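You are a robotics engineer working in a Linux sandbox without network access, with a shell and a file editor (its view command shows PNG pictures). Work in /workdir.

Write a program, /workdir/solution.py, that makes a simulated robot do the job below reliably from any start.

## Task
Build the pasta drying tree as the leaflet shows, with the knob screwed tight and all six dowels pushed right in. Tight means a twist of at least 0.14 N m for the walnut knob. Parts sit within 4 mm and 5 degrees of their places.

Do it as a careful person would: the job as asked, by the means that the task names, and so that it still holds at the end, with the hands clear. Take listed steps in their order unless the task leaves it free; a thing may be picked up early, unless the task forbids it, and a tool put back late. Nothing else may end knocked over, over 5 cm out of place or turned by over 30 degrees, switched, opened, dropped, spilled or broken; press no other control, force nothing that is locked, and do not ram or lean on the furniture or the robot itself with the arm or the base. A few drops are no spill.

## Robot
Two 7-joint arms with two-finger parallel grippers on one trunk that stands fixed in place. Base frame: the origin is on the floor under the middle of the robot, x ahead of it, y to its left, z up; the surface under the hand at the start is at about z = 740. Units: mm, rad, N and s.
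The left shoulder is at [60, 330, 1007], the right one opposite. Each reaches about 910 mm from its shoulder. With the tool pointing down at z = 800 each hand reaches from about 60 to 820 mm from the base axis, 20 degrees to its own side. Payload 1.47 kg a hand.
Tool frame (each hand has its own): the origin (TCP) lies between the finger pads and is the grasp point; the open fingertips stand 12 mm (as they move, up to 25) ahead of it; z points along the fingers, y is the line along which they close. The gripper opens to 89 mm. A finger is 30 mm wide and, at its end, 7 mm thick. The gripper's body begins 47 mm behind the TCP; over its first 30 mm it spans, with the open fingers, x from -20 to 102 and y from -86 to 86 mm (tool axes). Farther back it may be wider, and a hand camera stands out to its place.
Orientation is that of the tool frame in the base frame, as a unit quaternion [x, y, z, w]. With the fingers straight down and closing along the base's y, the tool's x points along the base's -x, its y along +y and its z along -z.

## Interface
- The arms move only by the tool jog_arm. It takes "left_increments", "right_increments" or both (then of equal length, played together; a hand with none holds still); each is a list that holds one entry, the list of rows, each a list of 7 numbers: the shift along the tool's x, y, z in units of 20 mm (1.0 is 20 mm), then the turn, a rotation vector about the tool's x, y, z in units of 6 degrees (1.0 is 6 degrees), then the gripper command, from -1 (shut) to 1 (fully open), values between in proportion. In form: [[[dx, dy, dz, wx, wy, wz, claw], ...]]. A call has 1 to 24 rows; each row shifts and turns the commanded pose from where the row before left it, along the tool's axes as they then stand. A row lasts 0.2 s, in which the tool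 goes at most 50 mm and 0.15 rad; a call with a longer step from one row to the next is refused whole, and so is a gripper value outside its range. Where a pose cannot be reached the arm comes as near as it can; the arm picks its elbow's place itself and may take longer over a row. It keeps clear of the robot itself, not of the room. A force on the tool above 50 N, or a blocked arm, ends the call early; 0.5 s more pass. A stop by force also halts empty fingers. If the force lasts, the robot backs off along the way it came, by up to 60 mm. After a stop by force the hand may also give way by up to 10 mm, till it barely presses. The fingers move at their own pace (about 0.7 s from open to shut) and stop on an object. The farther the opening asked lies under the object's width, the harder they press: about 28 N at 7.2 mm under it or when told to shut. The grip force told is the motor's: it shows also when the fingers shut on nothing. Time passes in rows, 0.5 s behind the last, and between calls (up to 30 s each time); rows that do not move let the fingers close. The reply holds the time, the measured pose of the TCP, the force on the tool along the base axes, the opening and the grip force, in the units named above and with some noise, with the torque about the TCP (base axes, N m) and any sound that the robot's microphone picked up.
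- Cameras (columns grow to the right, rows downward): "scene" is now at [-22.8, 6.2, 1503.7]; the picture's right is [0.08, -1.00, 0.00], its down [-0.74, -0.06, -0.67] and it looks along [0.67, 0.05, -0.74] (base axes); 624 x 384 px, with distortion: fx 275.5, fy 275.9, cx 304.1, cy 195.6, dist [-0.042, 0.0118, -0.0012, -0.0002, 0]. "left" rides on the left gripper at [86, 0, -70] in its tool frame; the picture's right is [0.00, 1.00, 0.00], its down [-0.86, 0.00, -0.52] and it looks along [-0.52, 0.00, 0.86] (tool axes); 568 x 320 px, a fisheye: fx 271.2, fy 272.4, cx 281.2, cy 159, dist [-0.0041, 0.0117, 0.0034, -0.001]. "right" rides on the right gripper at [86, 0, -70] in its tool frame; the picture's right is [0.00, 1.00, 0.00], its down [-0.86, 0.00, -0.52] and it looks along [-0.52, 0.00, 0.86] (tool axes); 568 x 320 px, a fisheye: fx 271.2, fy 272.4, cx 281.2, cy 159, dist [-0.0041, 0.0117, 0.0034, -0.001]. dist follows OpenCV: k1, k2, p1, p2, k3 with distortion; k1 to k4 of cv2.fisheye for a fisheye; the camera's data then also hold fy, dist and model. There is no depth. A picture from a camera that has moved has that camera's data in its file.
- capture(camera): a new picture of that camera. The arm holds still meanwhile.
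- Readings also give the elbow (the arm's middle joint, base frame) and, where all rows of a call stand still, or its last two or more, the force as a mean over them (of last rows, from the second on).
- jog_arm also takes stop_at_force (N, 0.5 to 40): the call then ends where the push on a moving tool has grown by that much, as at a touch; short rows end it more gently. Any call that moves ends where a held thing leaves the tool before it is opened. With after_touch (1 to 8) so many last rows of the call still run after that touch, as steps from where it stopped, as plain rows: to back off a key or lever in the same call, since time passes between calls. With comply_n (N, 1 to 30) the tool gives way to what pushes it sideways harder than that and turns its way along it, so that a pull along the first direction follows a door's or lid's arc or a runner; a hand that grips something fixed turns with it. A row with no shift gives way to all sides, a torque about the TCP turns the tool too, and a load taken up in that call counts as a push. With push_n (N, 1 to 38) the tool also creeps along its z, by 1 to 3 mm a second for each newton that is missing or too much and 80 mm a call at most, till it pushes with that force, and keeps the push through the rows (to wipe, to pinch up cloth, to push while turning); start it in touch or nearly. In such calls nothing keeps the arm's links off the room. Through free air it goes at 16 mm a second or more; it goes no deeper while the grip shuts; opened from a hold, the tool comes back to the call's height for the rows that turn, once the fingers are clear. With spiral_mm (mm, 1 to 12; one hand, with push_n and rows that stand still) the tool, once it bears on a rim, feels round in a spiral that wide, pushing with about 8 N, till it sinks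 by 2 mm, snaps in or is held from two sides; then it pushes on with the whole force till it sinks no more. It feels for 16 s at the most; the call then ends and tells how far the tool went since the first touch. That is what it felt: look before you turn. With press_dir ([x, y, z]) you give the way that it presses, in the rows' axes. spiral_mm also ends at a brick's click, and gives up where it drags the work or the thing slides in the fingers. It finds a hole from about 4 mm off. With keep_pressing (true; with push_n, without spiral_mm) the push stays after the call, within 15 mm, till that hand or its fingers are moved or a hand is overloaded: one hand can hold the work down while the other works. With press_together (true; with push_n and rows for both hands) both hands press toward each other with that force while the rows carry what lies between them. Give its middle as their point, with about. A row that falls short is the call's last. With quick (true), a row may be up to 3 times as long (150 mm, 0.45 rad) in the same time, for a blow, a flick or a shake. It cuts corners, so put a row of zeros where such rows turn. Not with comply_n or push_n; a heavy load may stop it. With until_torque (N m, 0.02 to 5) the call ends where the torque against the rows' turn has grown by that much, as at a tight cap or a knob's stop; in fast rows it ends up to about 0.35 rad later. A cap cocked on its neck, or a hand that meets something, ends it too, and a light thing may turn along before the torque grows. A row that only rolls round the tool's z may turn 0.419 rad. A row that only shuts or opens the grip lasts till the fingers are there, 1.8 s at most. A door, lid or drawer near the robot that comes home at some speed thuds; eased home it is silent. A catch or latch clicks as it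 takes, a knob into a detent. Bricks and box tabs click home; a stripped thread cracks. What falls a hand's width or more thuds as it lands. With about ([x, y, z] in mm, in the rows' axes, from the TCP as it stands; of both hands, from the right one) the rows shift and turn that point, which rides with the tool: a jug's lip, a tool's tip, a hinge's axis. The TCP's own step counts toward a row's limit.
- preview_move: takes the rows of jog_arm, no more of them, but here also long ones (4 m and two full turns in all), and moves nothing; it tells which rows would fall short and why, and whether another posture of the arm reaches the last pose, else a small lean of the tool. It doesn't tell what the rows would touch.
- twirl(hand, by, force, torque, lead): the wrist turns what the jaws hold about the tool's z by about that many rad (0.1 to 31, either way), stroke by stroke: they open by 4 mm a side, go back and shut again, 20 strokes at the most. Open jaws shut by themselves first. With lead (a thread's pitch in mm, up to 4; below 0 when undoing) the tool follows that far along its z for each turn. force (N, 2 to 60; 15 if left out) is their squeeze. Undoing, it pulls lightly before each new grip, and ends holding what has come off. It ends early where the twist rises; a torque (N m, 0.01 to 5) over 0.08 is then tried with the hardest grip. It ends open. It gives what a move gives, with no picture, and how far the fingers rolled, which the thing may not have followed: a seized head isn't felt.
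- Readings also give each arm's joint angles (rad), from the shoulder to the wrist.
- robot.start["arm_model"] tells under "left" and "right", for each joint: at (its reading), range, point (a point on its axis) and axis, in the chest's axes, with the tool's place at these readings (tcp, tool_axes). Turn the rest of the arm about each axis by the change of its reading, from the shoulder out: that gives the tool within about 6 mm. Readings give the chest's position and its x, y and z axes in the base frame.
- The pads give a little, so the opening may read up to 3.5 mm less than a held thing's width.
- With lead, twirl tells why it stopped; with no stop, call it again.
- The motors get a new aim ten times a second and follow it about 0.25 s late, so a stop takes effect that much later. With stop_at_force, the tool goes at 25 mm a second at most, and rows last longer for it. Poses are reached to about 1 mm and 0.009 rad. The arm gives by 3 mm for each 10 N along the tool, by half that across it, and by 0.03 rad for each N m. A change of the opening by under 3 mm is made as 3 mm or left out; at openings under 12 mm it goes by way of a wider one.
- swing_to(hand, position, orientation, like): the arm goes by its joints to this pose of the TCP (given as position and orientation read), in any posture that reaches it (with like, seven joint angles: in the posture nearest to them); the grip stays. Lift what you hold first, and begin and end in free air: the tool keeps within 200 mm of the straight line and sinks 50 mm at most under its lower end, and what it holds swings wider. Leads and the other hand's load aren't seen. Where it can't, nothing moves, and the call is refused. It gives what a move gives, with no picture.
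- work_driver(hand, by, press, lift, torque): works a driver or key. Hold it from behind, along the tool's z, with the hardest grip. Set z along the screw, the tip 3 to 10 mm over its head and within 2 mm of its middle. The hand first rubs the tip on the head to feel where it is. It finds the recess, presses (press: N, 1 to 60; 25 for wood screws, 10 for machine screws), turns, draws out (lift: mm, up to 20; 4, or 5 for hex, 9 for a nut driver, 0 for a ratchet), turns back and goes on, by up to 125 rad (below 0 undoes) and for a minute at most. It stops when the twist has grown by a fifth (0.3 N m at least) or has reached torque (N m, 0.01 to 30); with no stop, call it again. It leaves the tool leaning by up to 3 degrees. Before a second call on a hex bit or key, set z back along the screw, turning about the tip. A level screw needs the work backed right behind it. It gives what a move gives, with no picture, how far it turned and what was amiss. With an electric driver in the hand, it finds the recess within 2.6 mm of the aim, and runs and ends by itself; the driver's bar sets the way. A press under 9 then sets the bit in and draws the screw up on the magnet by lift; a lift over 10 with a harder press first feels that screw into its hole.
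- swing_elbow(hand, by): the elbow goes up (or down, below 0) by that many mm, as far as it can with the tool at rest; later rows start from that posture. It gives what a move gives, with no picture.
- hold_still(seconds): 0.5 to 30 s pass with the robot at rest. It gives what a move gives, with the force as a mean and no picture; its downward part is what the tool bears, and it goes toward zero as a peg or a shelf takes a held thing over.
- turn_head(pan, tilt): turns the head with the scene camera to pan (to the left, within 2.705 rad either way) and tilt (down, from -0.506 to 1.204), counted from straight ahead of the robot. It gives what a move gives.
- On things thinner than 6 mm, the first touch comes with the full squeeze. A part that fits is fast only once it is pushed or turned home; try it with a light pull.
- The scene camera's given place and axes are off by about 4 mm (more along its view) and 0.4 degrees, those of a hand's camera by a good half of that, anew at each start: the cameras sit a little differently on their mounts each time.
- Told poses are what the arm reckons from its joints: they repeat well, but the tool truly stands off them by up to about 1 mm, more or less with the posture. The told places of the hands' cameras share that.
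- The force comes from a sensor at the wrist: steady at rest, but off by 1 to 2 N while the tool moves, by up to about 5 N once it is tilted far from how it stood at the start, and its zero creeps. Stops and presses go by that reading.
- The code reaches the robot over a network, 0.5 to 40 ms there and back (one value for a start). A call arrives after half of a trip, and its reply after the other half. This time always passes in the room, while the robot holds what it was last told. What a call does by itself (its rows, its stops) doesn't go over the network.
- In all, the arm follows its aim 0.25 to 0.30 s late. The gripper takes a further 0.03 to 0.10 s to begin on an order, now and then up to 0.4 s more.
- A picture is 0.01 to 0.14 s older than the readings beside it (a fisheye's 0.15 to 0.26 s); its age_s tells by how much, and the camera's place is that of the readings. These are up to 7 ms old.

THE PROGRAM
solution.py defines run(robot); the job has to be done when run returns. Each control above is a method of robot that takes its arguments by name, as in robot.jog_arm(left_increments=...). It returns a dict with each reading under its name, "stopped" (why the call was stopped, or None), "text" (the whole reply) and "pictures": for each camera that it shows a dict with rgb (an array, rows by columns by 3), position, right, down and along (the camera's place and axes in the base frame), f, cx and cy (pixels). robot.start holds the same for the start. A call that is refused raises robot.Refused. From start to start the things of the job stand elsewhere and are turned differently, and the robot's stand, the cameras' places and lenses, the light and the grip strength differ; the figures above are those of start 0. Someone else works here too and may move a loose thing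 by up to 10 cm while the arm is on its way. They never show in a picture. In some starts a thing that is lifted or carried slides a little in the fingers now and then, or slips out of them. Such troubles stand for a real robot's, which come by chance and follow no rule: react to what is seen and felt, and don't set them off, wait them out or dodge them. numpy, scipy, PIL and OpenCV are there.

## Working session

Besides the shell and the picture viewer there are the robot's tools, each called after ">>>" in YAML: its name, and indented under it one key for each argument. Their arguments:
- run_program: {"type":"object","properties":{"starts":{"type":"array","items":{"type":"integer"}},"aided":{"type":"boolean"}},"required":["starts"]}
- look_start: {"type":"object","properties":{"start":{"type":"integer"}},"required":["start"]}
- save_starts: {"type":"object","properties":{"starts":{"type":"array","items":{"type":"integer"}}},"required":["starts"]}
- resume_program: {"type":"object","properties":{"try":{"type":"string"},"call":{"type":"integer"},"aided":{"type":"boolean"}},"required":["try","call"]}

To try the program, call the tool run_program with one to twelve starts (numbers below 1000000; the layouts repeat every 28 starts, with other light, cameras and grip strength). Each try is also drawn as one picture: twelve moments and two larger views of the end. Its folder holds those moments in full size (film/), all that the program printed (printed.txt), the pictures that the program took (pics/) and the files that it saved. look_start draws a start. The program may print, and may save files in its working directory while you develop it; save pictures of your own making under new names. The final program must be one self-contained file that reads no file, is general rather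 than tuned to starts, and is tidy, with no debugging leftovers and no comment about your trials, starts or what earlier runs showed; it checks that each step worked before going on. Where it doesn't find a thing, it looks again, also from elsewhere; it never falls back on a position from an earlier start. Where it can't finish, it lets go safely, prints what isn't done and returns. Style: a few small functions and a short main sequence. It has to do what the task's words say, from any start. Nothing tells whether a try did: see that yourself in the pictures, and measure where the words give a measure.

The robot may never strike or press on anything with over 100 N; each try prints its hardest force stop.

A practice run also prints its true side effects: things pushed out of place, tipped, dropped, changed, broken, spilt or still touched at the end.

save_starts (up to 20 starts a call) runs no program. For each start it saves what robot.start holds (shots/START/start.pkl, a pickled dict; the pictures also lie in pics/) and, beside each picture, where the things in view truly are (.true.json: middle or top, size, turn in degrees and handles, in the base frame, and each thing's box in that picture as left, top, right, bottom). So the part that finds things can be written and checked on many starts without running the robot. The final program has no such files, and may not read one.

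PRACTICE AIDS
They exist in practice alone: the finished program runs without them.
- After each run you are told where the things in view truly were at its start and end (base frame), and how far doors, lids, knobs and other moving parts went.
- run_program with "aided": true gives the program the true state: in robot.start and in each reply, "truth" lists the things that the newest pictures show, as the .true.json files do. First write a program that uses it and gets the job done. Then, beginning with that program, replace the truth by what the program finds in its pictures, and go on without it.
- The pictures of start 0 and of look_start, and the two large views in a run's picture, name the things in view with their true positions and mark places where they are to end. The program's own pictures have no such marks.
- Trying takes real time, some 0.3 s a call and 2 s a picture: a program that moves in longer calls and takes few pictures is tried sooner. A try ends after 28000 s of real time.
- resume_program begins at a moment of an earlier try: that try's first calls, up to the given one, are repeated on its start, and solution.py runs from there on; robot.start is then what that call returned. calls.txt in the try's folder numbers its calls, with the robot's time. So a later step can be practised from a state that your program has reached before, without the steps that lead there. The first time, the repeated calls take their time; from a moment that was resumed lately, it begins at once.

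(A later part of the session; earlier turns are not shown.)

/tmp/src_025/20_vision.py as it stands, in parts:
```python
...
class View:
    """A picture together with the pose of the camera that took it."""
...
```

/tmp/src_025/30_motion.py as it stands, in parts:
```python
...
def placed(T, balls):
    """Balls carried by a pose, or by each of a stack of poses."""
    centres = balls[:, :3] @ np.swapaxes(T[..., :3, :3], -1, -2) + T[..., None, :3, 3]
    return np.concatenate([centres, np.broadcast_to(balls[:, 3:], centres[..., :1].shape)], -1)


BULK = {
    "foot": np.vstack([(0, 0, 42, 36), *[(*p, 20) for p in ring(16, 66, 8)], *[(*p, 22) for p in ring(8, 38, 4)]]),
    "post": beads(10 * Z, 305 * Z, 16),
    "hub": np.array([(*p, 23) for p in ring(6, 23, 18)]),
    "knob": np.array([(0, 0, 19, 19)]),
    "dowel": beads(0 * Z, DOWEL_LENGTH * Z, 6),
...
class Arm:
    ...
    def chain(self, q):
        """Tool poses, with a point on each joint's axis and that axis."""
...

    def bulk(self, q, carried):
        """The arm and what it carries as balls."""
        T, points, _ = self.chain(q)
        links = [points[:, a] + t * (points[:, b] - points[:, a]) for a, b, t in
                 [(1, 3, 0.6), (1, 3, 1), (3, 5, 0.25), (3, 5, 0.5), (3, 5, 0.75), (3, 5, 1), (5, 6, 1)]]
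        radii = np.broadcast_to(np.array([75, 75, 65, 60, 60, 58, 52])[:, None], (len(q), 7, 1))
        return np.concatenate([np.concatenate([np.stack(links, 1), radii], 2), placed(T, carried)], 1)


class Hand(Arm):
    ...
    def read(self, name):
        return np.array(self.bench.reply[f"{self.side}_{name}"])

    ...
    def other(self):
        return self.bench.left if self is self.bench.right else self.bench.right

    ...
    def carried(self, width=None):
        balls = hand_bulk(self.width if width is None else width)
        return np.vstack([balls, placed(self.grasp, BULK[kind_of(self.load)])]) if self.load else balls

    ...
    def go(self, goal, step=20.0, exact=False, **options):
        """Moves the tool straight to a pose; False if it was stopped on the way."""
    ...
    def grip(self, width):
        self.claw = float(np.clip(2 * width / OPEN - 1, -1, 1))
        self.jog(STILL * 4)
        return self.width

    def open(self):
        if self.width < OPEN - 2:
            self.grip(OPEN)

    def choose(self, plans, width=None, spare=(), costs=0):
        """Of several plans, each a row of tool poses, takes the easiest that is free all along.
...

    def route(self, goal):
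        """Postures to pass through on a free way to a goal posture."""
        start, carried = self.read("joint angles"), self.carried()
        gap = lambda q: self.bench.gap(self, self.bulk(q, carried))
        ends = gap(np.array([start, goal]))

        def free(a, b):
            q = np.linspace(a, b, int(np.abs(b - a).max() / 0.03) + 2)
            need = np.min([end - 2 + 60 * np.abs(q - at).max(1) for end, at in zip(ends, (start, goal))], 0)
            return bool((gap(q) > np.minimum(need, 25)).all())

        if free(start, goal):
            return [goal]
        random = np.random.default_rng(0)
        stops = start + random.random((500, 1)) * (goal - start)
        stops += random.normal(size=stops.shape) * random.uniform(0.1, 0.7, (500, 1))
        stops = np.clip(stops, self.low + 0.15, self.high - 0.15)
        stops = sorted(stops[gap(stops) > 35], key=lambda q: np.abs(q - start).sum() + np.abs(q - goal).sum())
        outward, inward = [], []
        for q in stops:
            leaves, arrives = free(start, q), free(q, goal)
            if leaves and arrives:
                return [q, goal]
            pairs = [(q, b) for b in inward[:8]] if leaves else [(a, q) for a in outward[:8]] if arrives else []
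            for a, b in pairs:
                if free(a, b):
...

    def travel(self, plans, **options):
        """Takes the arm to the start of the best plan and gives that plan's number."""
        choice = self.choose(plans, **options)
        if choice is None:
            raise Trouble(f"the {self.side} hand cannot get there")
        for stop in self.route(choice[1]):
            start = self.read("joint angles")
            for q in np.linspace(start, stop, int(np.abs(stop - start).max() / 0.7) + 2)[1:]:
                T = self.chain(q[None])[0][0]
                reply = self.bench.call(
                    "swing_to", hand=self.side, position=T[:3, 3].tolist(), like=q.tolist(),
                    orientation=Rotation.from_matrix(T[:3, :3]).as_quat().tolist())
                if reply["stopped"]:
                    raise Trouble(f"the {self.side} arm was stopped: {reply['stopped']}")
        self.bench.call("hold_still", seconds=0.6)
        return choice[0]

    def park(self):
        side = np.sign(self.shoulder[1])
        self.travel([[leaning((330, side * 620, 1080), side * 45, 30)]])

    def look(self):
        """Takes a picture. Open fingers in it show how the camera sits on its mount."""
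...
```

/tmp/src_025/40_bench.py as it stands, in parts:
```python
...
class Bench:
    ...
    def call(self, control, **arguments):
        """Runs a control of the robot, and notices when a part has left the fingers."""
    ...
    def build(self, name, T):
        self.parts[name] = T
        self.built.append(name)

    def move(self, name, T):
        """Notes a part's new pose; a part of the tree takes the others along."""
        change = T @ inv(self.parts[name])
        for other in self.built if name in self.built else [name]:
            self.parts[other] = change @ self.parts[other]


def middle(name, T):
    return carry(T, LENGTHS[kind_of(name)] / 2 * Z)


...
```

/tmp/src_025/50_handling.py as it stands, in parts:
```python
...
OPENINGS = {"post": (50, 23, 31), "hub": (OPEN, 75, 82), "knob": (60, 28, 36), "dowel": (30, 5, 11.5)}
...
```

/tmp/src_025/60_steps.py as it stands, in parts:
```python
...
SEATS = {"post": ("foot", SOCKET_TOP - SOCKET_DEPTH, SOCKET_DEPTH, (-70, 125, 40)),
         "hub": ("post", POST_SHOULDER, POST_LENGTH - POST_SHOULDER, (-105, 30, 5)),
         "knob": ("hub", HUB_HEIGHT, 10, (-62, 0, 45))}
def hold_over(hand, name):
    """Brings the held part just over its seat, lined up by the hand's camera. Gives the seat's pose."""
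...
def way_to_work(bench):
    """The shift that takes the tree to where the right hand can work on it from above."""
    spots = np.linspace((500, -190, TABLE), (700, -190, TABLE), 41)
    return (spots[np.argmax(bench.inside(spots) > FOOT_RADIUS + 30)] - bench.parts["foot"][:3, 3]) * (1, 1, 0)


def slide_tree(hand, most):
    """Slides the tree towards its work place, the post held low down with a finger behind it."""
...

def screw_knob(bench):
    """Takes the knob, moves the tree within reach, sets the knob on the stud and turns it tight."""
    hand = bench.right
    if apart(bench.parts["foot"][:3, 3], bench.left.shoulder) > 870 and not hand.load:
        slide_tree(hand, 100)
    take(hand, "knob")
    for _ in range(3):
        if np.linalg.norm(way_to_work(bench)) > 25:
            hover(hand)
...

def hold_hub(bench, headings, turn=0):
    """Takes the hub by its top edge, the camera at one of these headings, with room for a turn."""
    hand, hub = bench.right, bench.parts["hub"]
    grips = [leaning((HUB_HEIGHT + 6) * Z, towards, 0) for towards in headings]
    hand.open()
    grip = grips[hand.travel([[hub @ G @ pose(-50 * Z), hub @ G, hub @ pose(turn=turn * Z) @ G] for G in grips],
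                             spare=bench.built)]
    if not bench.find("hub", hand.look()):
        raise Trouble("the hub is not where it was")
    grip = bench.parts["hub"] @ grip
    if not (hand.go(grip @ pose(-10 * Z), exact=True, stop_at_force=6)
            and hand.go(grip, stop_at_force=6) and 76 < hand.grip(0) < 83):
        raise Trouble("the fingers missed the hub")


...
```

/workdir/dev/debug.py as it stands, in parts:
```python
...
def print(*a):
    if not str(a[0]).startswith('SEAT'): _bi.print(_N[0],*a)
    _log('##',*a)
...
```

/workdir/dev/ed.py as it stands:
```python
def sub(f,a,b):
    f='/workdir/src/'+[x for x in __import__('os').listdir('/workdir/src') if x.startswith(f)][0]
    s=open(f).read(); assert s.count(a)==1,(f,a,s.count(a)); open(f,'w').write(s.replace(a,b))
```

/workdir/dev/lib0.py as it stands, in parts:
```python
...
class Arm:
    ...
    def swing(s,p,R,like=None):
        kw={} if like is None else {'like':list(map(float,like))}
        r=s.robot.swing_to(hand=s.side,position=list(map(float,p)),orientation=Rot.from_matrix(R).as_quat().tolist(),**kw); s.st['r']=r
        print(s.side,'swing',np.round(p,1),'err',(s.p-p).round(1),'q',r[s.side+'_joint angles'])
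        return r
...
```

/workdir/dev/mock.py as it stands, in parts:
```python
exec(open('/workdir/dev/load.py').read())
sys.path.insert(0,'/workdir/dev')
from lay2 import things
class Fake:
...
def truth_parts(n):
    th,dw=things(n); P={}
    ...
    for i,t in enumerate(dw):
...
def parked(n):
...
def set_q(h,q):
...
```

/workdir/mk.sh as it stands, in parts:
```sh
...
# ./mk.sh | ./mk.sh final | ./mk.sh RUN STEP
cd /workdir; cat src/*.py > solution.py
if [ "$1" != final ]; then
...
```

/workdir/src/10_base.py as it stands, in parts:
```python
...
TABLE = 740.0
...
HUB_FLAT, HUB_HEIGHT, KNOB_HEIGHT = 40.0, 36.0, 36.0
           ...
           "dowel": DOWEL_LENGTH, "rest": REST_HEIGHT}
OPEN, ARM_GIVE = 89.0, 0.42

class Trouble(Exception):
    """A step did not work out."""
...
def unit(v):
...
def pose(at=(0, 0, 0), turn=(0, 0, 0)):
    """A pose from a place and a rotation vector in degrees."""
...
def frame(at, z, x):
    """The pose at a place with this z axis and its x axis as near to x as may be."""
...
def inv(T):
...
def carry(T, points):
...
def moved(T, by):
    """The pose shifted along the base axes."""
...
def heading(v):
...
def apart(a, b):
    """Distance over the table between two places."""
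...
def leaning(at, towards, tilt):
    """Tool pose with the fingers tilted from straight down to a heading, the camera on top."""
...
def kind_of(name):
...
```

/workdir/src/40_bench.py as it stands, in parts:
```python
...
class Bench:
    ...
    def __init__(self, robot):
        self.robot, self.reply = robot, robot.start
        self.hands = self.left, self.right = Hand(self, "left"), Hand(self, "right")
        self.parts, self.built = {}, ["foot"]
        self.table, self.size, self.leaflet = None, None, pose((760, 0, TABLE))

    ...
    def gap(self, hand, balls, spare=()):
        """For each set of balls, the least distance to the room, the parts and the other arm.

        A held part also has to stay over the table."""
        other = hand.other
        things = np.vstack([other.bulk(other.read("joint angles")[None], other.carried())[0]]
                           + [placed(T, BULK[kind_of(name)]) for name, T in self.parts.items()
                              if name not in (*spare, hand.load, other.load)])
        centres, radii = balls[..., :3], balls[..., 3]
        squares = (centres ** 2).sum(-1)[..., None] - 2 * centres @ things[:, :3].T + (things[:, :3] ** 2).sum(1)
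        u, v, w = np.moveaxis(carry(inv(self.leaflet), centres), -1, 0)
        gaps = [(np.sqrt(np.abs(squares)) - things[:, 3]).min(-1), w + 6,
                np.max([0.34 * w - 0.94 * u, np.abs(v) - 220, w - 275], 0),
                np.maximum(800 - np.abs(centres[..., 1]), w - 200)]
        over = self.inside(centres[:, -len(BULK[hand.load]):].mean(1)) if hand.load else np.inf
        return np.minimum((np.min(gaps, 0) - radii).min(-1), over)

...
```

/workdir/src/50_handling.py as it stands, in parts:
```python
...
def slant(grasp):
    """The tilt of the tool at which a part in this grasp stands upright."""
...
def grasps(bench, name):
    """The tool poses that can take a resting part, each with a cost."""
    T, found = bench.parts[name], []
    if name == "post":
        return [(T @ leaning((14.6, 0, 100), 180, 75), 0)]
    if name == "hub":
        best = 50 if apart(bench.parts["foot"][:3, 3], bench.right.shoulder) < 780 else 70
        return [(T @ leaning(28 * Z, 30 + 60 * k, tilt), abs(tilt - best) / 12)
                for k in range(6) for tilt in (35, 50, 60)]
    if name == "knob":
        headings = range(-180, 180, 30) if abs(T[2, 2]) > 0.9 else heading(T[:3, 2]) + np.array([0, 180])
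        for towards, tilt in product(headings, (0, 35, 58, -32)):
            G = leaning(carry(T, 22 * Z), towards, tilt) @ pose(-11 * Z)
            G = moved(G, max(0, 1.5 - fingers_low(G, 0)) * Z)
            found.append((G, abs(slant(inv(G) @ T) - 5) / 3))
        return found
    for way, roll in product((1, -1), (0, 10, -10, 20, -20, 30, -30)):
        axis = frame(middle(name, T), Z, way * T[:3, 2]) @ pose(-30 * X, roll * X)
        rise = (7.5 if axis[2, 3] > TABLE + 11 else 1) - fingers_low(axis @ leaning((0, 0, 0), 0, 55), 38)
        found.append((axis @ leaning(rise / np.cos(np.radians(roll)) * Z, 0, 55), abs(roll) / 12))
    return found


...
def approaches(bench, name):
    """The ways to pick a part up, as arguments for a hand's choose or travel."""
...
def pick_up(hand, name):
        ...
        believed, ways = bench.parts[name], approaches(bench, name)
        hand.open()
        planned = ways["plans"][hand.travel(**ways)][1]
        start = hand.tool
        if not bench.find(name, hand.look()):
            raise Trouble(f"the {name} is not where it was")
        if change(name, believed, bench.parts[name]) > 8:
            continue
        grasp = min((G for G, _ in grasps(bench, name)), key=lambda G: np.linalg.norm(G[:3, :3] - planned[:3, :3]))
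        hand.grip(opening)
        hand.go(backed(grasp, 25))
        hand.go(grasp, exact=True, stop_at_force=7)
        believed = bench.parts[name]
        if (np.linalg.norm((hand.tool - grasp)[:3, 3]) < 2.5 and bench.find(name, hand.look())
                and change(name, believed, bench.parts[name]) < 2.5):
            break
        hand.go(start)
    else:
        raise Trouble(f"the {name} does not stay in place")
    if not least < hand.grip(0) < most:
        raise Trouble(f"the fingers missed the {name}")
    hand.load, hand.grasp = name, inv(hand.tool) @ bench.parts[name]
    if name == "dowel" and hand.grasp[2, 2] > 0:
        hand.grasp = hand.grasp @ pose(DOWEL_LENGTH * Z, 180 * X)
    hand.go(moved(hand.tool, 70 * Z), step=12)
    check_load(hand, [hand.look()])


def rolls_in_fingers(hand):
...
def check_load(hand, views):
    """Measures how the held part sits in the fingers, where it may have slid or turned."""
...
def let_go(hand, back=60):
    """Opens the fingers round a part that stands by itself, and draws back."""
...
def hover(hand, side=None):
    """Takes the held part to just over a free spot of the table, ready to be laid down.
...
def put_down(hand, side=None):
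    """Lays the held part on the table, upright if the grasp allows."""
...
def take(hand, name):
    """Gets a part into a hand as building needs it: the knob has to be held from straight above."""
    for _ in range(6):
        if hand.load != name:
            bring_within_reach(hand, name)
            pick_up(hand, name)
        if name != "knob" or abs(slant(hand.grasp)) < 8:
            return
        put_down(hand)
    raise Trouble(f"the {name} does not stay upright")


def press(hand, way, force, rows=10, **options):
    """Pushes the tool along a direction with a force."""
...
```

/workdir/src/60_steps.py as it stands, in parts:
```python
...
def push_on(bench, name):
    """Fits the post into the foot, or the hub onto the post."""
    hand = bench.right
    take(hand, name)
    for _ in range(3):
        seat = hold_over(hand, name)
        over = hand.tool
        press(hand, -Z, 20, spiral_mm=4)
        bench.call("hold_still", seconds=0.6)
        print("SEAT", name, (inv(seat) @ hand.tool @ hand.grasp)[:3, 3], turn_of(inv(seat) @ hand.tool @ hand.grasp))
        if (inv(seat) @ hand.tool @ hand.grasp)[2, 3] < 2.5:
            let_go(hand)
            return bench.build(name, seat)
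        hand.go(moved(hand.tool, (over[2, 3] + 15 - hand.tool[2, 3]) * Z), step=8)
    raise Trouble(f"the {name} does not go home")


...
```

```bash
cd /workdir; python - <<'E'
import sys; sys.path.insert(0,'dev')
from ed import sub
sub('50','''    hand.go(moved(hand.tool, 70 * Z), step=12)
    check_load(hand, [hand.look()])
''','''    hand.go(moved(hand.tool, 70 * Z), step=12)
    if name == "knob":
        check_load(hand, [hand.look()])
''')
sub('50','''        return [(T @ leaning((14.6, 0, 100), 180, 75), 0)]
''','''        return [(T @ leaning((14.6, 0, z), 180, tilt), abs(z - 100) / 25 + abs(tilt - 75) / 10)
                for z in (70, 100, 135, 170) for tilt in (75, 90)]
''')
sub('50','''        grasp = min((G for G, _ in grasps(bench, name)), key=lambda G: np.linalg.norm(G[:3, :3] - planned[:3, :3]))
''','''        grasp = min((G for G, _ in grasps(bench, name)), key=lambda G: np.linalg.norm((G - planned) * (99, 99, 99, 1)))
''')
sub('40','''        things = np.vstack([other.bulk(other.read("joint angles")[None], other.carried())[0]]
                           + [placed(T, BULK[kind_of(name)]) for name, T in self.parts.items()
                              if name not in (*spare, hand.load, other.load)])
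        centres, radii = balls[..., :3], balls[..., 3]
''','''        things = np.vstack([other.bulk(other.read("joint angles")[None], other.carried())[0],
                            other.column(155), hand.column(120)]
                           + [placed(T, BULK[kind_of(name)]) for name, T in self.parts.items()
                              if name not in (*spare, hand.load, other.load)])
        centres, radii = balls[:, 1:, :3], balls[:, 1:, 3]
''')
sub('30','''    def bulk(self, q, carried):
        """The arm and what it carries as balls."""''','''    def column(self, radius):
        """The arm's fixed base as balls."""
        return np.array([(*self.shoulder - drop * Z, radius) for drop in (0, 80, 160, 240)])

    def bulk(self, q, carried):
        """The arm, from the middle of its upper part on, and what it carries as balls."""''')
s=open('src/30_motion.py').read()
a=s.index('    def travel('); b=s.index('    def park(')
s=s[:a]+'''    def swing(self, goal):
        """Moves the joints straight to a posture."""
        start = self.read("joint angles")
        for q in np.linspace(start, goal, int(np.abs(goal - start).max() / 0.7) + 2)[1:]:
            T = self.chain(q[None])[0][0]
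            reply = self.bench.call("swing_to", hand=self.side, position=T[:3, 3].tolist(), like=q.tolist(),
                                    orientation=Rotation.from_matrix(T[:3, :3]).as_quat().tolist())
            if reply["stopped"]:
                raise Trouble(f"the {self.side} arm was stopped: {reply['stopped']}")

    def travel(self, plans, costs=0, **options):
        """Takes the arm to the start of the best plan and gives that plan's number.

        Where the robot refuses a way, it tries detours and other plans."""
        for attempt in range(5):
            choice = self.choose(plans, costs=costs + attempt / 2 * self.bench.dice.random(len(plans)), **options)
            if choice is None:
                break
            with suppress(self.bench.robot.Refused):
                for stop in self.route(choice[1], detour=attempt > 0):
                    self.swing(stop)
                self.bench.call("hold_still", seconds=0.6)
                return choice[0]
        raise Trouble(f"the {self.side} hand cannot get there")

'''+s[b:]
open('src/30_motion.py','w').write(s)
sub('30','def route(self, goal):','def route(self, goal, detour):')
sub('30','''        if free(start, goal):
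            return [goal]
        random = np.random.default_rng(0)
        stops = start + random.random((500, 1)) * (goal - start)
        stops += random.normal(size=stops.shape) * random.uniform(0.1, 0.7, (500, 1))
        stops = np.clip(stops, self.low + 0.15, self.high - 0.15)
''','''        if not detour and free(start, goal):
            return [goal]
        dice = self.bench.dice
        stops = start + dice.random((500, 1)) * (goal - start)
        stops += dice.normal(size=stops.shape) * dice.uniform(0.1 + 0.2 * detour, 0.7, (500, 1))
        stops = np.clip(stops, self.low + 0.25, self.high - 0.25)
''')
sub('40','''        self.parts, self.built = {}, ["foot"]
''','''        self.parts, self.built, self.dice = {}, ["foot"], np.random.default_rng(0)
''')
sub('60','''        if (inv(seat) @ hand.tool @ hand.grasp)[2, 3] < 2.5:''','''        if (inv(seat) @ hand.tool @ hand.grasp)[2, 3] < SEATS[name][2] / 6:''')
E
cat dev/t7.py; cat dev/lay2.py | head -30
```

```text
exec(open('/workdir/dev/mock.py').read())
b=parked(0); h=b.left
T,p,a=h.chain(np.array([h.read('joint angles')])); print(carry(inv(T[0]),p[0][4:])); print(h.low,h.high)
print(np.linalg.norm(np.diff(p[0],axis=0),axis=1))
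for n in range(28):
    b=parked(n); P=truth_parts(n); h=b.left; out=[]
    b.parts={k:v for k,v in P.items() if 'dowel' in k}
    for i in range(6):
        name=f'dowel {i}'
        if name not in P: continue
        op=grasps(name,P[name]); plans=[[backed(G),G,moved(G,70*Z)] for G,_ in op]
        c=h.choose(plans,width=30,spare=[name],costs=[c for _,c in op])
        m=middle(name,P[name])
        out.append(f"{m[0]:.0f},{m[1]:.0f}:"+('--' if c is None else f"{'LR'[int(op[c[0]][0][1,2]<0)]}{op[c[0]][1]*12:.0f}"))
        del b.parts[name]
    print(n,'  '.join(out))
import json,pickle,numpy as np,cv2
def things(s):
    th={};dw=[]
    for c in ['scene','left','right']:
        for t in json.load(open(f'shots/{s}/pics/000_{c}.true.json'))['things']:
            if t['name']=='birch dowel':
                if t['centre'] not in [x['centre'] for x in dw]: dw.append(t)
            else: th[t['name']]=t
    return th,dw
if __name__=='__main__':
    tiles=[]
    for s in range(28):
        th,dw=things(s); im=np.full((260,420,3),255,np.uint8)
        P=lambda x,y:(int(210-y*0.3),int(330-x*0.3))
        for x in range(300,1100,100): cv2.line(im,P(x,-700),P(x,700),(235,235,235)); cv2.putText(im,str(x),P(x,690),0,0.3,(0,0,0))
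        for y in range(-600,700,200): cv2.line(im,P(200,y),P(1100,y),(235,235,235))
        for n,t in th.items():
            x,y,_=t['centre']; a=np.radians(t['yaw'])
            if n=='marble foot': cv2.circle(im,P(x,y),25,(90,90,90),1)
            elif n=='six-sided hub': cv2.circle(im,P(x,y),13,(0,128,255),-1)
            elif n=='walnut knob': cv2.circle(im,P(x,y),5,(0,0,128),-1)
            elif n=='beech post': cv2.line(im,P(x-158*np.cos(a),y-158*np.sin(a)),P(x+158*np.cos(a),y+158*np.sin(a)),(0,128,255),8)
            elif 'rest' not in n: cv2.putText(im,n,P(x,y),0,0.3,(255,0,0))
        for t in dw:
            x,y,_=t['centre']; a=np.radians(t['yaw']+90)
            cv2.line(im,P(x-100*np.cos(a),y-100*np.sin(a)),P(x+100*np.cos(a),y+100*np.sin(a)),(0,160,0),2)
        cv2.putText(im,str(s),(380,20),0,0.6,(0,0,0)); cv2.rectangle(im,(0,0),(419,259),(0,0,0))
        tiles.append(im)
    cv2.imwrite('dev/a.png',np.vstack([np.hstack(tiles[i:i+4]) for i in range(0,28,4)]))
```

```bash
cd /workdir; python - <<'E'
s=open('src/60_steps.py').read()
a=s.index('def screw_knob'); b=s.index('def hold_hub')
s=s[:a]+'''def set_knob(bench):
    """Takes the knob, moves the tree within reach and sets the knob on the stud. Gives its seat."""
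    hand = bench.right
    if apart(bench.parts["foot"][:3, 3], bench.left.shoulder) > 870 and not hand.load:
        slide_tree(hand, 100)
    take(hand, "knob")
    for _ in range(3):
        if np.linalg.norm(way_to_work(bench)) > 25:
            hover(hand)
            slide_tree(bench.left, 400)
    bench.left.park()
    seat = hold_over(hand, "knob")
    for feel in ({}, {"spiral_mm": 3}):
        press(hand, -Z, 7, **feel)
        print("SEAT knob", (inv(seat) @ hand.tool @ hand.grasp)[:3, 3])
        if (inv(seat) @ hand.tool @ hand.grasp)[2, 3] < 8:
            hand.load = None
            return seat
    hand.go(moved(hand.tool, 30 * Z))
    raise Trouble("the knob does not find the stud")


def turn_knob(hand, seat, way):
    """Turns the knob down (1) till it is tight or up (-1) till it is off; gives the turns that took."""
    turns = 0
    for _ in range(8):
        hand.grip(50)
        hand.go(leaning(carry(seat, KNOB_HEIGHT * Z), heading(hand.tool[:3, 0]), 0), stop_at_force=5)
        reply = hand.bench.call("twirl", hand=hand.side, by=10 * way, force=15, torque=KNOB_TORQUE, lead=way)
        turns += reply["fingers rolled"] / (2 * np.pi)
        if reply["stopped"]:
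            return turns if "torque" in reply["stopped"] else 0
    return 0


def screw_knob(bench):
    """Screws the knob on. Unless it comes tight at the end of its thread, it is taken off again."""
    hand, seat = bench.right, set_knob(bench)
    if turn_knob(hand, seat, 1) < 4:
        turn_knob(hand, seat, -1)
        if OPENINGS["knob"][1] < hand.width < OPENINGS["knob"][2]:
            hand.load, hand.grasp, hand.claw = "knob", inv(leaning(33 * Z, 0, 0)), -1
            hand.go(moved(hand.tool, 30 * Z))
        raise Trouble("the knob does not run down its thread")
    let_go(hand)
    bench.build("knob", seat)


'''+s[b:]
open('src/60_steps.py','w').write(s)
import sys; sys.path.insert(0,'dev')
from ed import sub
sub('10','OPEN, ARM_GIVE = 89.0, 0.42','OPEN, ARM_GIVE, KNOB_TORQUE = 89.0, 0.42, 0.22')
sub('50','if name != "knob" or abs(slant(hand.grasp)) < 8:','if name != "knob" or abs(slant(hand.grasp)) < 15:')
E
cat > dev/e8.py <<'E'

def screw_knob(bench):
    hand, seat = bench.right, set_knob(bench)
    hand.grip(50)
    hand.go(leaning(carry(seat, KNOB_HEIGHT * Z), heading(hand.tool[:3, 0]), 0), stop_at_force=5)
    hand.look()
    r = bench.call("twirl", hand=hand.side, by=9, force=15, torque=KNOB_TORQUE, lead=1)
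    print("SEAT", sorted(r))
    turn_knob(hand, seat, -1)
    hand.look()
    if hand.width < 36:
        hand.load, hand.grasp, hand.claw = "knob", inv(leaning(33 * Z, 0, 0)), -1
        hand.go(moved(hand.tool, 30 * Z))
        check_load(hand, [hand.look()])
        put_down(hand)
        hand.go(moved(hand.tool, 30 * Z))
        bench.call("twirl", hand=hand.side, by=3, force=15, torque=KNOB_TORQUE, lead=1)
    raise SystemError("end of experiment")
E
cat > dev/t19.py <<'E'
# offline: whole-job planning for each layout with the mock (true poses)
exec(open('/workdir/dev/mock.py').read())
def sim(n):
    b=parked(n); P=truth_parts(n); out=[]
    view=View(b.robot.start['pictures']['scene'])
    b.table,b.size=pose((700,0,TABLE)),np.array([330,700])
    b.parts={k:v for k,v in P.items() if 'dowel' not in k}
    d=[middle('dowel',v) for k,v in P.items() if 'dowel' in k]
    b.parts['rest']=frame((*np.mean(d,0)[:2],TABLE),Z,P['dowel 0'][:3,2])
    h=b.right
    for name in ('post','hub','knob'):
        w=approaches(b,name); c=h.choose(**w)
        if c is None: out.append(name+':NOPICK'); G=w['plans'][0][1]
        else: G=w['plans'][c[0]][1]; out.append(f"{name}:{c[0]}")
        h.load=name; h.grasp=inv(G)@b.parts[name]; b.reply['right_gripper_width']={'post':30,'hub':80,'knob':33}[name]
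        if name=='knob':
            set_q(h,h.choose([[leaning((560,-470,800),0,0)]])[1])
            way=np.array([505,-190,TABLE])-b.parts['foot'][:3,3]
            for hand in ([b.right] if apart(b.parts['foot'][:3,3],b.left.shoulder)>870 else [])+[b.left]:
                post=b.parts['post']; way=np.array([505,-190,TABLE])-b.parts['foot'][:3,3]
                if np.linalg.norm(way)<25: continue
                ld=h.load
                if hand is b.right: way=unit(way)*100; h.load=None
                ends=[(post@G,moved(post,way)@pose(turn=turn*Z)@G) for turn in (0,20,-20,40,-40) for G in (leaning(70*Z,t,72) for t in range(30,390,60))]
                ok=[hand.choose([[a@pose(-90*Z),a,e,e@pose(-90*Z)]],spare=b.built,width=89) is not None for a,e in ends]
                out.append(f'slide {hand.side[0]} {sum(ok)}'); b.move('post',moved(post,way)); h.load=ld
            set_q(b.left,b.left.choose([[leaning((330,620,1080),45,30)]])[1])
        below,height,depth,viewpoint=SEATS[name]
        tool=lambda seat,up:b.parts[below]@pose(up*Z)@seat@inv(h.grasp)
        seats=[pose(height*Z,turn*Z) for turn in range(0,360,30 if name=='knob' else 60)]*2; ok=0
        for i,seat in enumerate(seats):
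            T=tool(seat,0); aside=np.multiply(viewpoint,(1,1 if i<len(seats)/2 else -1,1))
            ok+=h.choose([[moved(T,carry(frame((0,0,0),Z,T[:3,0]+T[:3,2]),aside)),tool(seat,depth+20),T]],spare=b.built) is not None
        out.append(f'seat {ok}')
        b.build(name,b.parts[below]@seats[0]); h.load=None; b.reply['right_gripper_width']=89
    return out
for n in (map(int,sys.argv[1:]) if sys.argv[1:] else range(28)): print(n,*sim(n),flush=True)
E
time python dev/t19.py
```

```text
0 post:2 seat 5 hub:16 seat 6 knob:24 slide l 8 seat 22
1 post:2 seat 5 hub:16 seat 4 knob:24 slide l 7 seat 22
2 post:2 seat 6 hub:16 seat 5 knob:24 slide l 8 seat 22
3 post:2 seat 6 hub:4 seat 6 knob:24 slide l 9 seat 22
4 post:2 seat 6 hub:1 seat 6 knob:24 slide l 9 seat 22
5 post:2 seat 5 hub:16 seat 6 knob:21 slide l 8 seat 16
6 post:2 seat 5 hub:13 seat 6 knob:24 slide l 10 seat 22
7 post:2 seat 4 hub:10 seat 4 knob:24 slide l 8 seat 22
8 post:2 seat 4 hub:13 seat 6 knob:24 slide l 7 seat 22
9 post:2 seat 6 hub:16 seat 6 knob:24 slide l 8 seat 22
10 post:2 seat 2 hub:7 seat 3 knob:28 slide l 8 seat 22
11 post:2 seat 5 hub:16 seat 5 knob:24 slide l 7 seat 22
12 post:2 seat 7 hub:10 seat 7 knob:20 slide l 10 seat 22
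13 post:2 seat 5 hub:7 seat 5 knob:24 slide l 8 seat 22
14 post:2 seat 5 hub:4 seat 6 knob:24 slide l 9 seat 22
15 post:2 seat 6 hub:16 seat 6 knob:24 slide l 7 seat 22
16 post:2 seat 4 hub:4 seat 6 knob:24 slide l 8 seat 22
17 post:2 seat 3 hub:11 seat 2 knob:24 slide l 6 seat 22
18 post:2 seat 5 hub:7 seat 6 knob:24 slide l 9 seat 22
19 post:2 seat 6 hub:1 seat 7 knob:24 slide l 8 seat 22
20 post:2 seat 6 hub:10 seat 6 knob:20 slide r 14 slide l 7 seat 22
21 post:2 seat 4 hub:17 seat 4 knob:25 slide l 7 seat 16
22 post:2 seat 6 hub:10 seat 6 knob:33 slide l 8 seat 16
23 post:2 seat 6 hub:13 seat 5 knob:29 slide l 8 seat 16
24 post:2 seat 5 hub:7 seat 4 knob:28 slide l 11 seat 22
25 post:2 seat 6 hub:7 seat 5 knob:21 slide l 11 seat 16
26 post:2 seat 5 hub:10 seat 4 knob:24 slide l 8 seat 22
27 post:2 seat 5 hub:13 seat 6 knob:24 slide l 8 seat 22
real	0m50.052s
user	0m48.397s
sys	0m0.403s
```

```bash
cd /workdir; sed -i 's#cd /workdir; cat src/\*.py > solution.py#cd /workdir; cat src/*.py $X > solution.py#' mk.sh; python - <<'E'
import sys; sys.path.insert(0,'dev')
from ed import sub
sub('40','self.parts, self.built, self.dice = {}, ["foot"], np.random.default_rng(0)','self.parts, self.built, self.dice = {}, ["foot"], np.random.default_rng(0)')
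E
X=dev/e8.py ./mk.sh 025_start2 3
```

```text
1391 solution.pyresume at call 79
```

>>> resume_program:
  try: "025_start2"
  call: 79
  aided: true

```text
start 2: the program ran to its end; ended at 314 s after 62 calls; force stops 0; side effects: none; picture: runs/026_start2/film.png
truly, at the start (base frame, mm): marble foot middle [627.0, -56.0, 772.0], turned -87.0 degrees; beech post middle [610.0, -445.0, 753.0], turned 108.0 degrees; six-sided hub middle [760.0, -340.0, 758.0], turned 20.0 degrees; birch dowel middle [499.0, 172.0, 757.0], turned 11.0 degrees; birch dowel middle [538.0, 180.0, 757.0], turned 11.0 degrees; birch dowel middle [577.0, 187.0, 757.0], turned 11.0 degrees; birch dowel middle [618.0, 195.0, 757.0], turned -169.0 degrees; birch dowel middle [656.0, 202.0, 757.0], turned 11.0 degrees; birch dowel middle [695.0, 209.0, 757.0], turned 11.0 degrees; walnut knob middle [748.0, -191.0, 758.0], turned 55.0 degrees; dowel rest middle [598.0, 191.0, 748.0], turned -79.0 degrees
truly, at the end (base frame, mm): marble foot middle [523.0, -177.0, 772.0], turned -69.0 degrees; beech post middle [523.0, -177.0, 922.0], turned -7.0 degrees; six-sided hub middle [523.0, -177.0, 1052.0], turned 114.0 degrees; birch dowel middle [499.0, 172.0, 757.0], turned 11.0 degrees; birch dowel middle [538.0, 180.0, 757.0], turned 11.0 degrees; birch dowel middle [577.0, 187.0, 757.0], turned 11.0 degrees; birch dowel middle [618.0, 195.0, 757.0], turned -169.0 degrees; birch dowel middle [656.0, 202.0, 757.0], turned 11.0 degrees; birch dowel middle [695.0, 209.0, 757.0], turned 11.0 degrees; walnut knob middle [558.0, -469.0, 758.0], turned 26.0 degrees
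141  ~~~~^^^^^^^^^^^^^^^
  File "solution.py", line 1284, in run
    and insist(bench, push_on, "hub") and insist(bench, screw_knob)):
                                          ~~~~~~^^^^^^^^^^^^^^^^^^^
  File "solution.py", line 1384, in insist
    return _insist(bench,step,*a,**k)
  File "solution.py", line 1272, in insist
    step(bench, *arguments)
    ~~~~^^^^^^^^^^^^^^^^^^^
  File "solution.py", line 1307, in screw_knob
    raise SystemError("end of experiment")
SystemError: end of experiment
```

```bash
cd /workdir; C=420 dev/lt 026_start2 112 141 | grep -v "swing_to"
```

```text
117    truth right foot [523, -177, 772] -69/0; post [523, -177, 922] -9/0; hub [523, -177, 1052] 112/0; knob [466, -197, 1134] 45/1
117    FIT 9 knob check_load<hold_over<set_knob<screw_knob share 0.45 mid [ 466.2 -196.6 1134.6] moved [-1.1 -0.1  1.8] [-0.1  0.7  0. ]
117    FIT 10 knob check_load<hold_over<set_knob<screw_knob share 0.83 mid [ 465.8 -196.8 1134. ] moved [-0.6  0.   1.3] [ 0.   0.8 -0. ]
117    FIT 11 hub find<hold_over<set_knob<screw_knob share 0.99 mid [ 523.  -177.3 1051.7] moved [-0.2 -1.5  0. ] [ 0.  -0.   1.1]
118 t195/2.4 jog_arm r go<hold_over<set_knob<screw_knob  [ 523.3 -176.9 1131.4] F [-0.6  0.2  0. ] M [-0.02, -0.11, -0.01] w 33.6  
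119    truth right foot [523, -177, 772] -69/0; post [523, -177, 922] -9/0; hub [523, -177, 1052] 112/0; knob [523, -177, 1117] 46/1
119    FIT 12 knob check_load<hold_over<set_knob<screw_knob share 0.13 mid [ 523.6 -176.8 1117.7] moved [-0.4 -0.   0.5] [-0.   0.3  0. ]
119    FIT 13 knob check_load<hold_over<set_knob<screw_knob share 0.87 mid [ 523.2 -176.9 1117.2] moved [-0.2 -0.1 -0. ] [-0.1 -0.7  0. ]
120 t196/2.6 jog_arm r go<hold_over<set_knob<screw_knob  [ 522.9 -177.7 1116.3] F [ 0.   0.4 -0.4] M [-0.07, -0.01, 0.0] w 33.6  
121 t199/5.1 jog_arm r press<set_knob<screw_knob {'push_n': 7, 'press_dir': [0.01, -0.01, 1.0]} [ 522.9 -177.4 1108.6] F [-0.9  0.   6.9] M [-0.05, 0.01, 0.0] w 33.6  
121 ## SEAT knob [ 0.  -0.1  6.7]
122 t201/2.4 jog_arm r grip<screw_knob  [ 522.8 -177.4 1108.7] F [-0.4  0.2  0.2] M [-0.03, -0.05, -0.01] w 50.0  
123 t202/1.3 jog_arm r go<screw_knob {'stop_at_force': 5} [ 523.  -177.8 1101.2] F [-0.3  0.2  0.3] M [-0.03, -0.06, 0.0] w 50.0  
124    truth right foot [523, -177, 772] -69/0; post [523, -177, 922] -9/0; hub [523, -177, 1052] 112/0; knob [523, -177, 1094] 46/0
125 t242/58.8 twirl r screw_knob {'by': 9, 'force': 15, 'torque': 0.22, 'lead': 1} [ 523.9 -176.8 1100.7] F [-0.2 -0.3  0.3] M [0.04, -0.04, 0.0] w 48.8  fingers rolled: 9.006 | strokes: 5
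125 ## SEAT ['chest axes', 'chest position', 'clock', 'fingers rolled', 'head pan, tilt', 'left_elbow', 'left_gripper_force', 'left_gripper_width', 'left_joint angles', 'left_mean force', 'left_moment', 'left_orientation', 'left_position', 'left_wrist_force', 'pictures', 'right_elbow', 'right_gripper_force', 'right_gripper_width', 'right_joint angles', 'right_mean force', 'right_moment', 'right_orientation', 'right_p
126 t243/1.9 jog_arm r grip<turn_knob<screw_knob  [ 523.9 -176.8 1100.7] F [-0.3  0.   0.3] M [0.01, -0.06, 0.0] w 48.8  
127 t244/1.4 jog_arm r go<turn_knob<screw_knob {'stop_at_force': 5} [ 522.4 -177.8 1104.9] F [-0.7  0.2  0. ] M [-0.03, -0.12, -0.01] w 48.8  
128 t294/75.4 twirl r turn_knob<screw_knob {'by': -10, 'force': 15, 'torque': 0.22, 'lead': -1} [ 522.6 -178.3 1112. ] F [-0.3  0.2  0.1] M [-0.03, -0.06, -0.01] w 33.6 STOP it has come off its thread and is still held fingers rolled: -10.001 | strokes: 5 | stopped: it has come off its thread and is still held
129    truth right foot [523, -177, 772] -69/0; post [523, -177, 922] -7/0; hub [523, -177, 1052] 114/0; knob [523, -178, 1100] 104/0
130 t295/1.7 jog_arm r go<screw_knob  [ 522.4 -178.6 1141.5] F [-0.2  0.1 -0.1] M [-0.02, -0.05, -0.01] w 33.6  
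131    truth right foot [523, -177, 772] -69/0; post [523, -177, 922] -7/0; hub [523, -177, 1052] 114/0; knob [523, -178, 1129] 104/0
131    FIT 14 knob check_load<screw_knob share 0.19 mid [ 521.9 -182.  1130. ] moved [3.  0.1 3.4] [ 0.1 -1.4  0. ]
131    FIT 15 knob check_load<screw_knob share 0.75 mid [ 522.4 -178.2 1128.9] moved [-0.4 -0.1  2.4] [-0.1  0.5 -0. ]
131    FIT 16 knob check_load<screw_knob share 0.00 mid [ 523.2 -175.7 1126.8] moved [ 0.  0. -0.] [ 0. -0.  0.]
131    FIT 17 knob check_load<screw_knob share 0.91 mid [ 522.  -179.7 1128.3] moved [ 2.6 -0.2  2.2] [-0.1 -4.4 -0. ]
135 t301/2.5 jog_arm r go<put_down<screw_knob {'stop_at_force': 3} [ 560.1 -469.8  782.7] F [-0.6  0.2  0.2] M [-0.03, -0.11, 0.0] w 33.6  
136 t303/4.1 jog_arm r go<put_down<screw_knob {'stop_at_force': 3} [ 560.5 -469.6  771.5] F [-0.1  0.5  0.5] M [-0.09, -0.03, 0.0] w 33.6 STOP stopped in row 10 (right hand): the force on the tool changed by as much as was asked; the commanded pose now lies on the row's line, as far along as the tool got stopped in row 10 (right hand): the force on the tool changed by as much as was asked; the commanded pose now lies
137 t306/4.7 jog_arm r press<put_down<screw_knob {'push_n': 1.5, 'press_dir': [0.13, 0.0, 0.99]} [ 560.5 -469.6  771.5] F [-0.1  0.2  0.9] M [-0.05, -0.06, 0.0] w 33.6  
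138 t308/1.9 jog_arm r grip<let_go<put_down<screw_knob  [ 560.6 -469.6  771.5] F [-0.2  0.5  0.3] M [-0.07, -0.06, 0.01] w 55.3  
139 t310/2.3 jog_arm r go<let_go<put_down<screw_knob  [ 568.6 -469.9  872.1] F [-0.3 -0.1  0.2] M [0.03, -0.06, -0.01] w 55.3  
140 t312/1.6 jog_arm r go<screw_knob  [ 568.6 -469.6  902.5] F [0.  0.1 0. ] M [-0.02, -0.02, -0.01] w 55.3  
141 t314/2.4 twirl r screw_knob {'by': 3, 'force': 15, 'torque': 0.22, 'lead': 1} [ 568.6 -469.6  902.3] F [-0.2  0.1  0.1] M [-0.01, -0.05, 0.0] w 0.0 STOP the jaws are shut, and hold nothing fingers rolled: 0.0 | strokes: 0 | stopped: the jaws are shut, and hold nothing
    and insist(bench, push_on, "hub") and insist(bench, screw_knob)):
    return _insist(bench,step,*a,**k)
    step(bench, *arguments)
    raise SystemError("end of experiment")
SystemError: end of experiment
```

```bash
cd /workdir; ./mk.sh
```

```text
1373 solution.py
```

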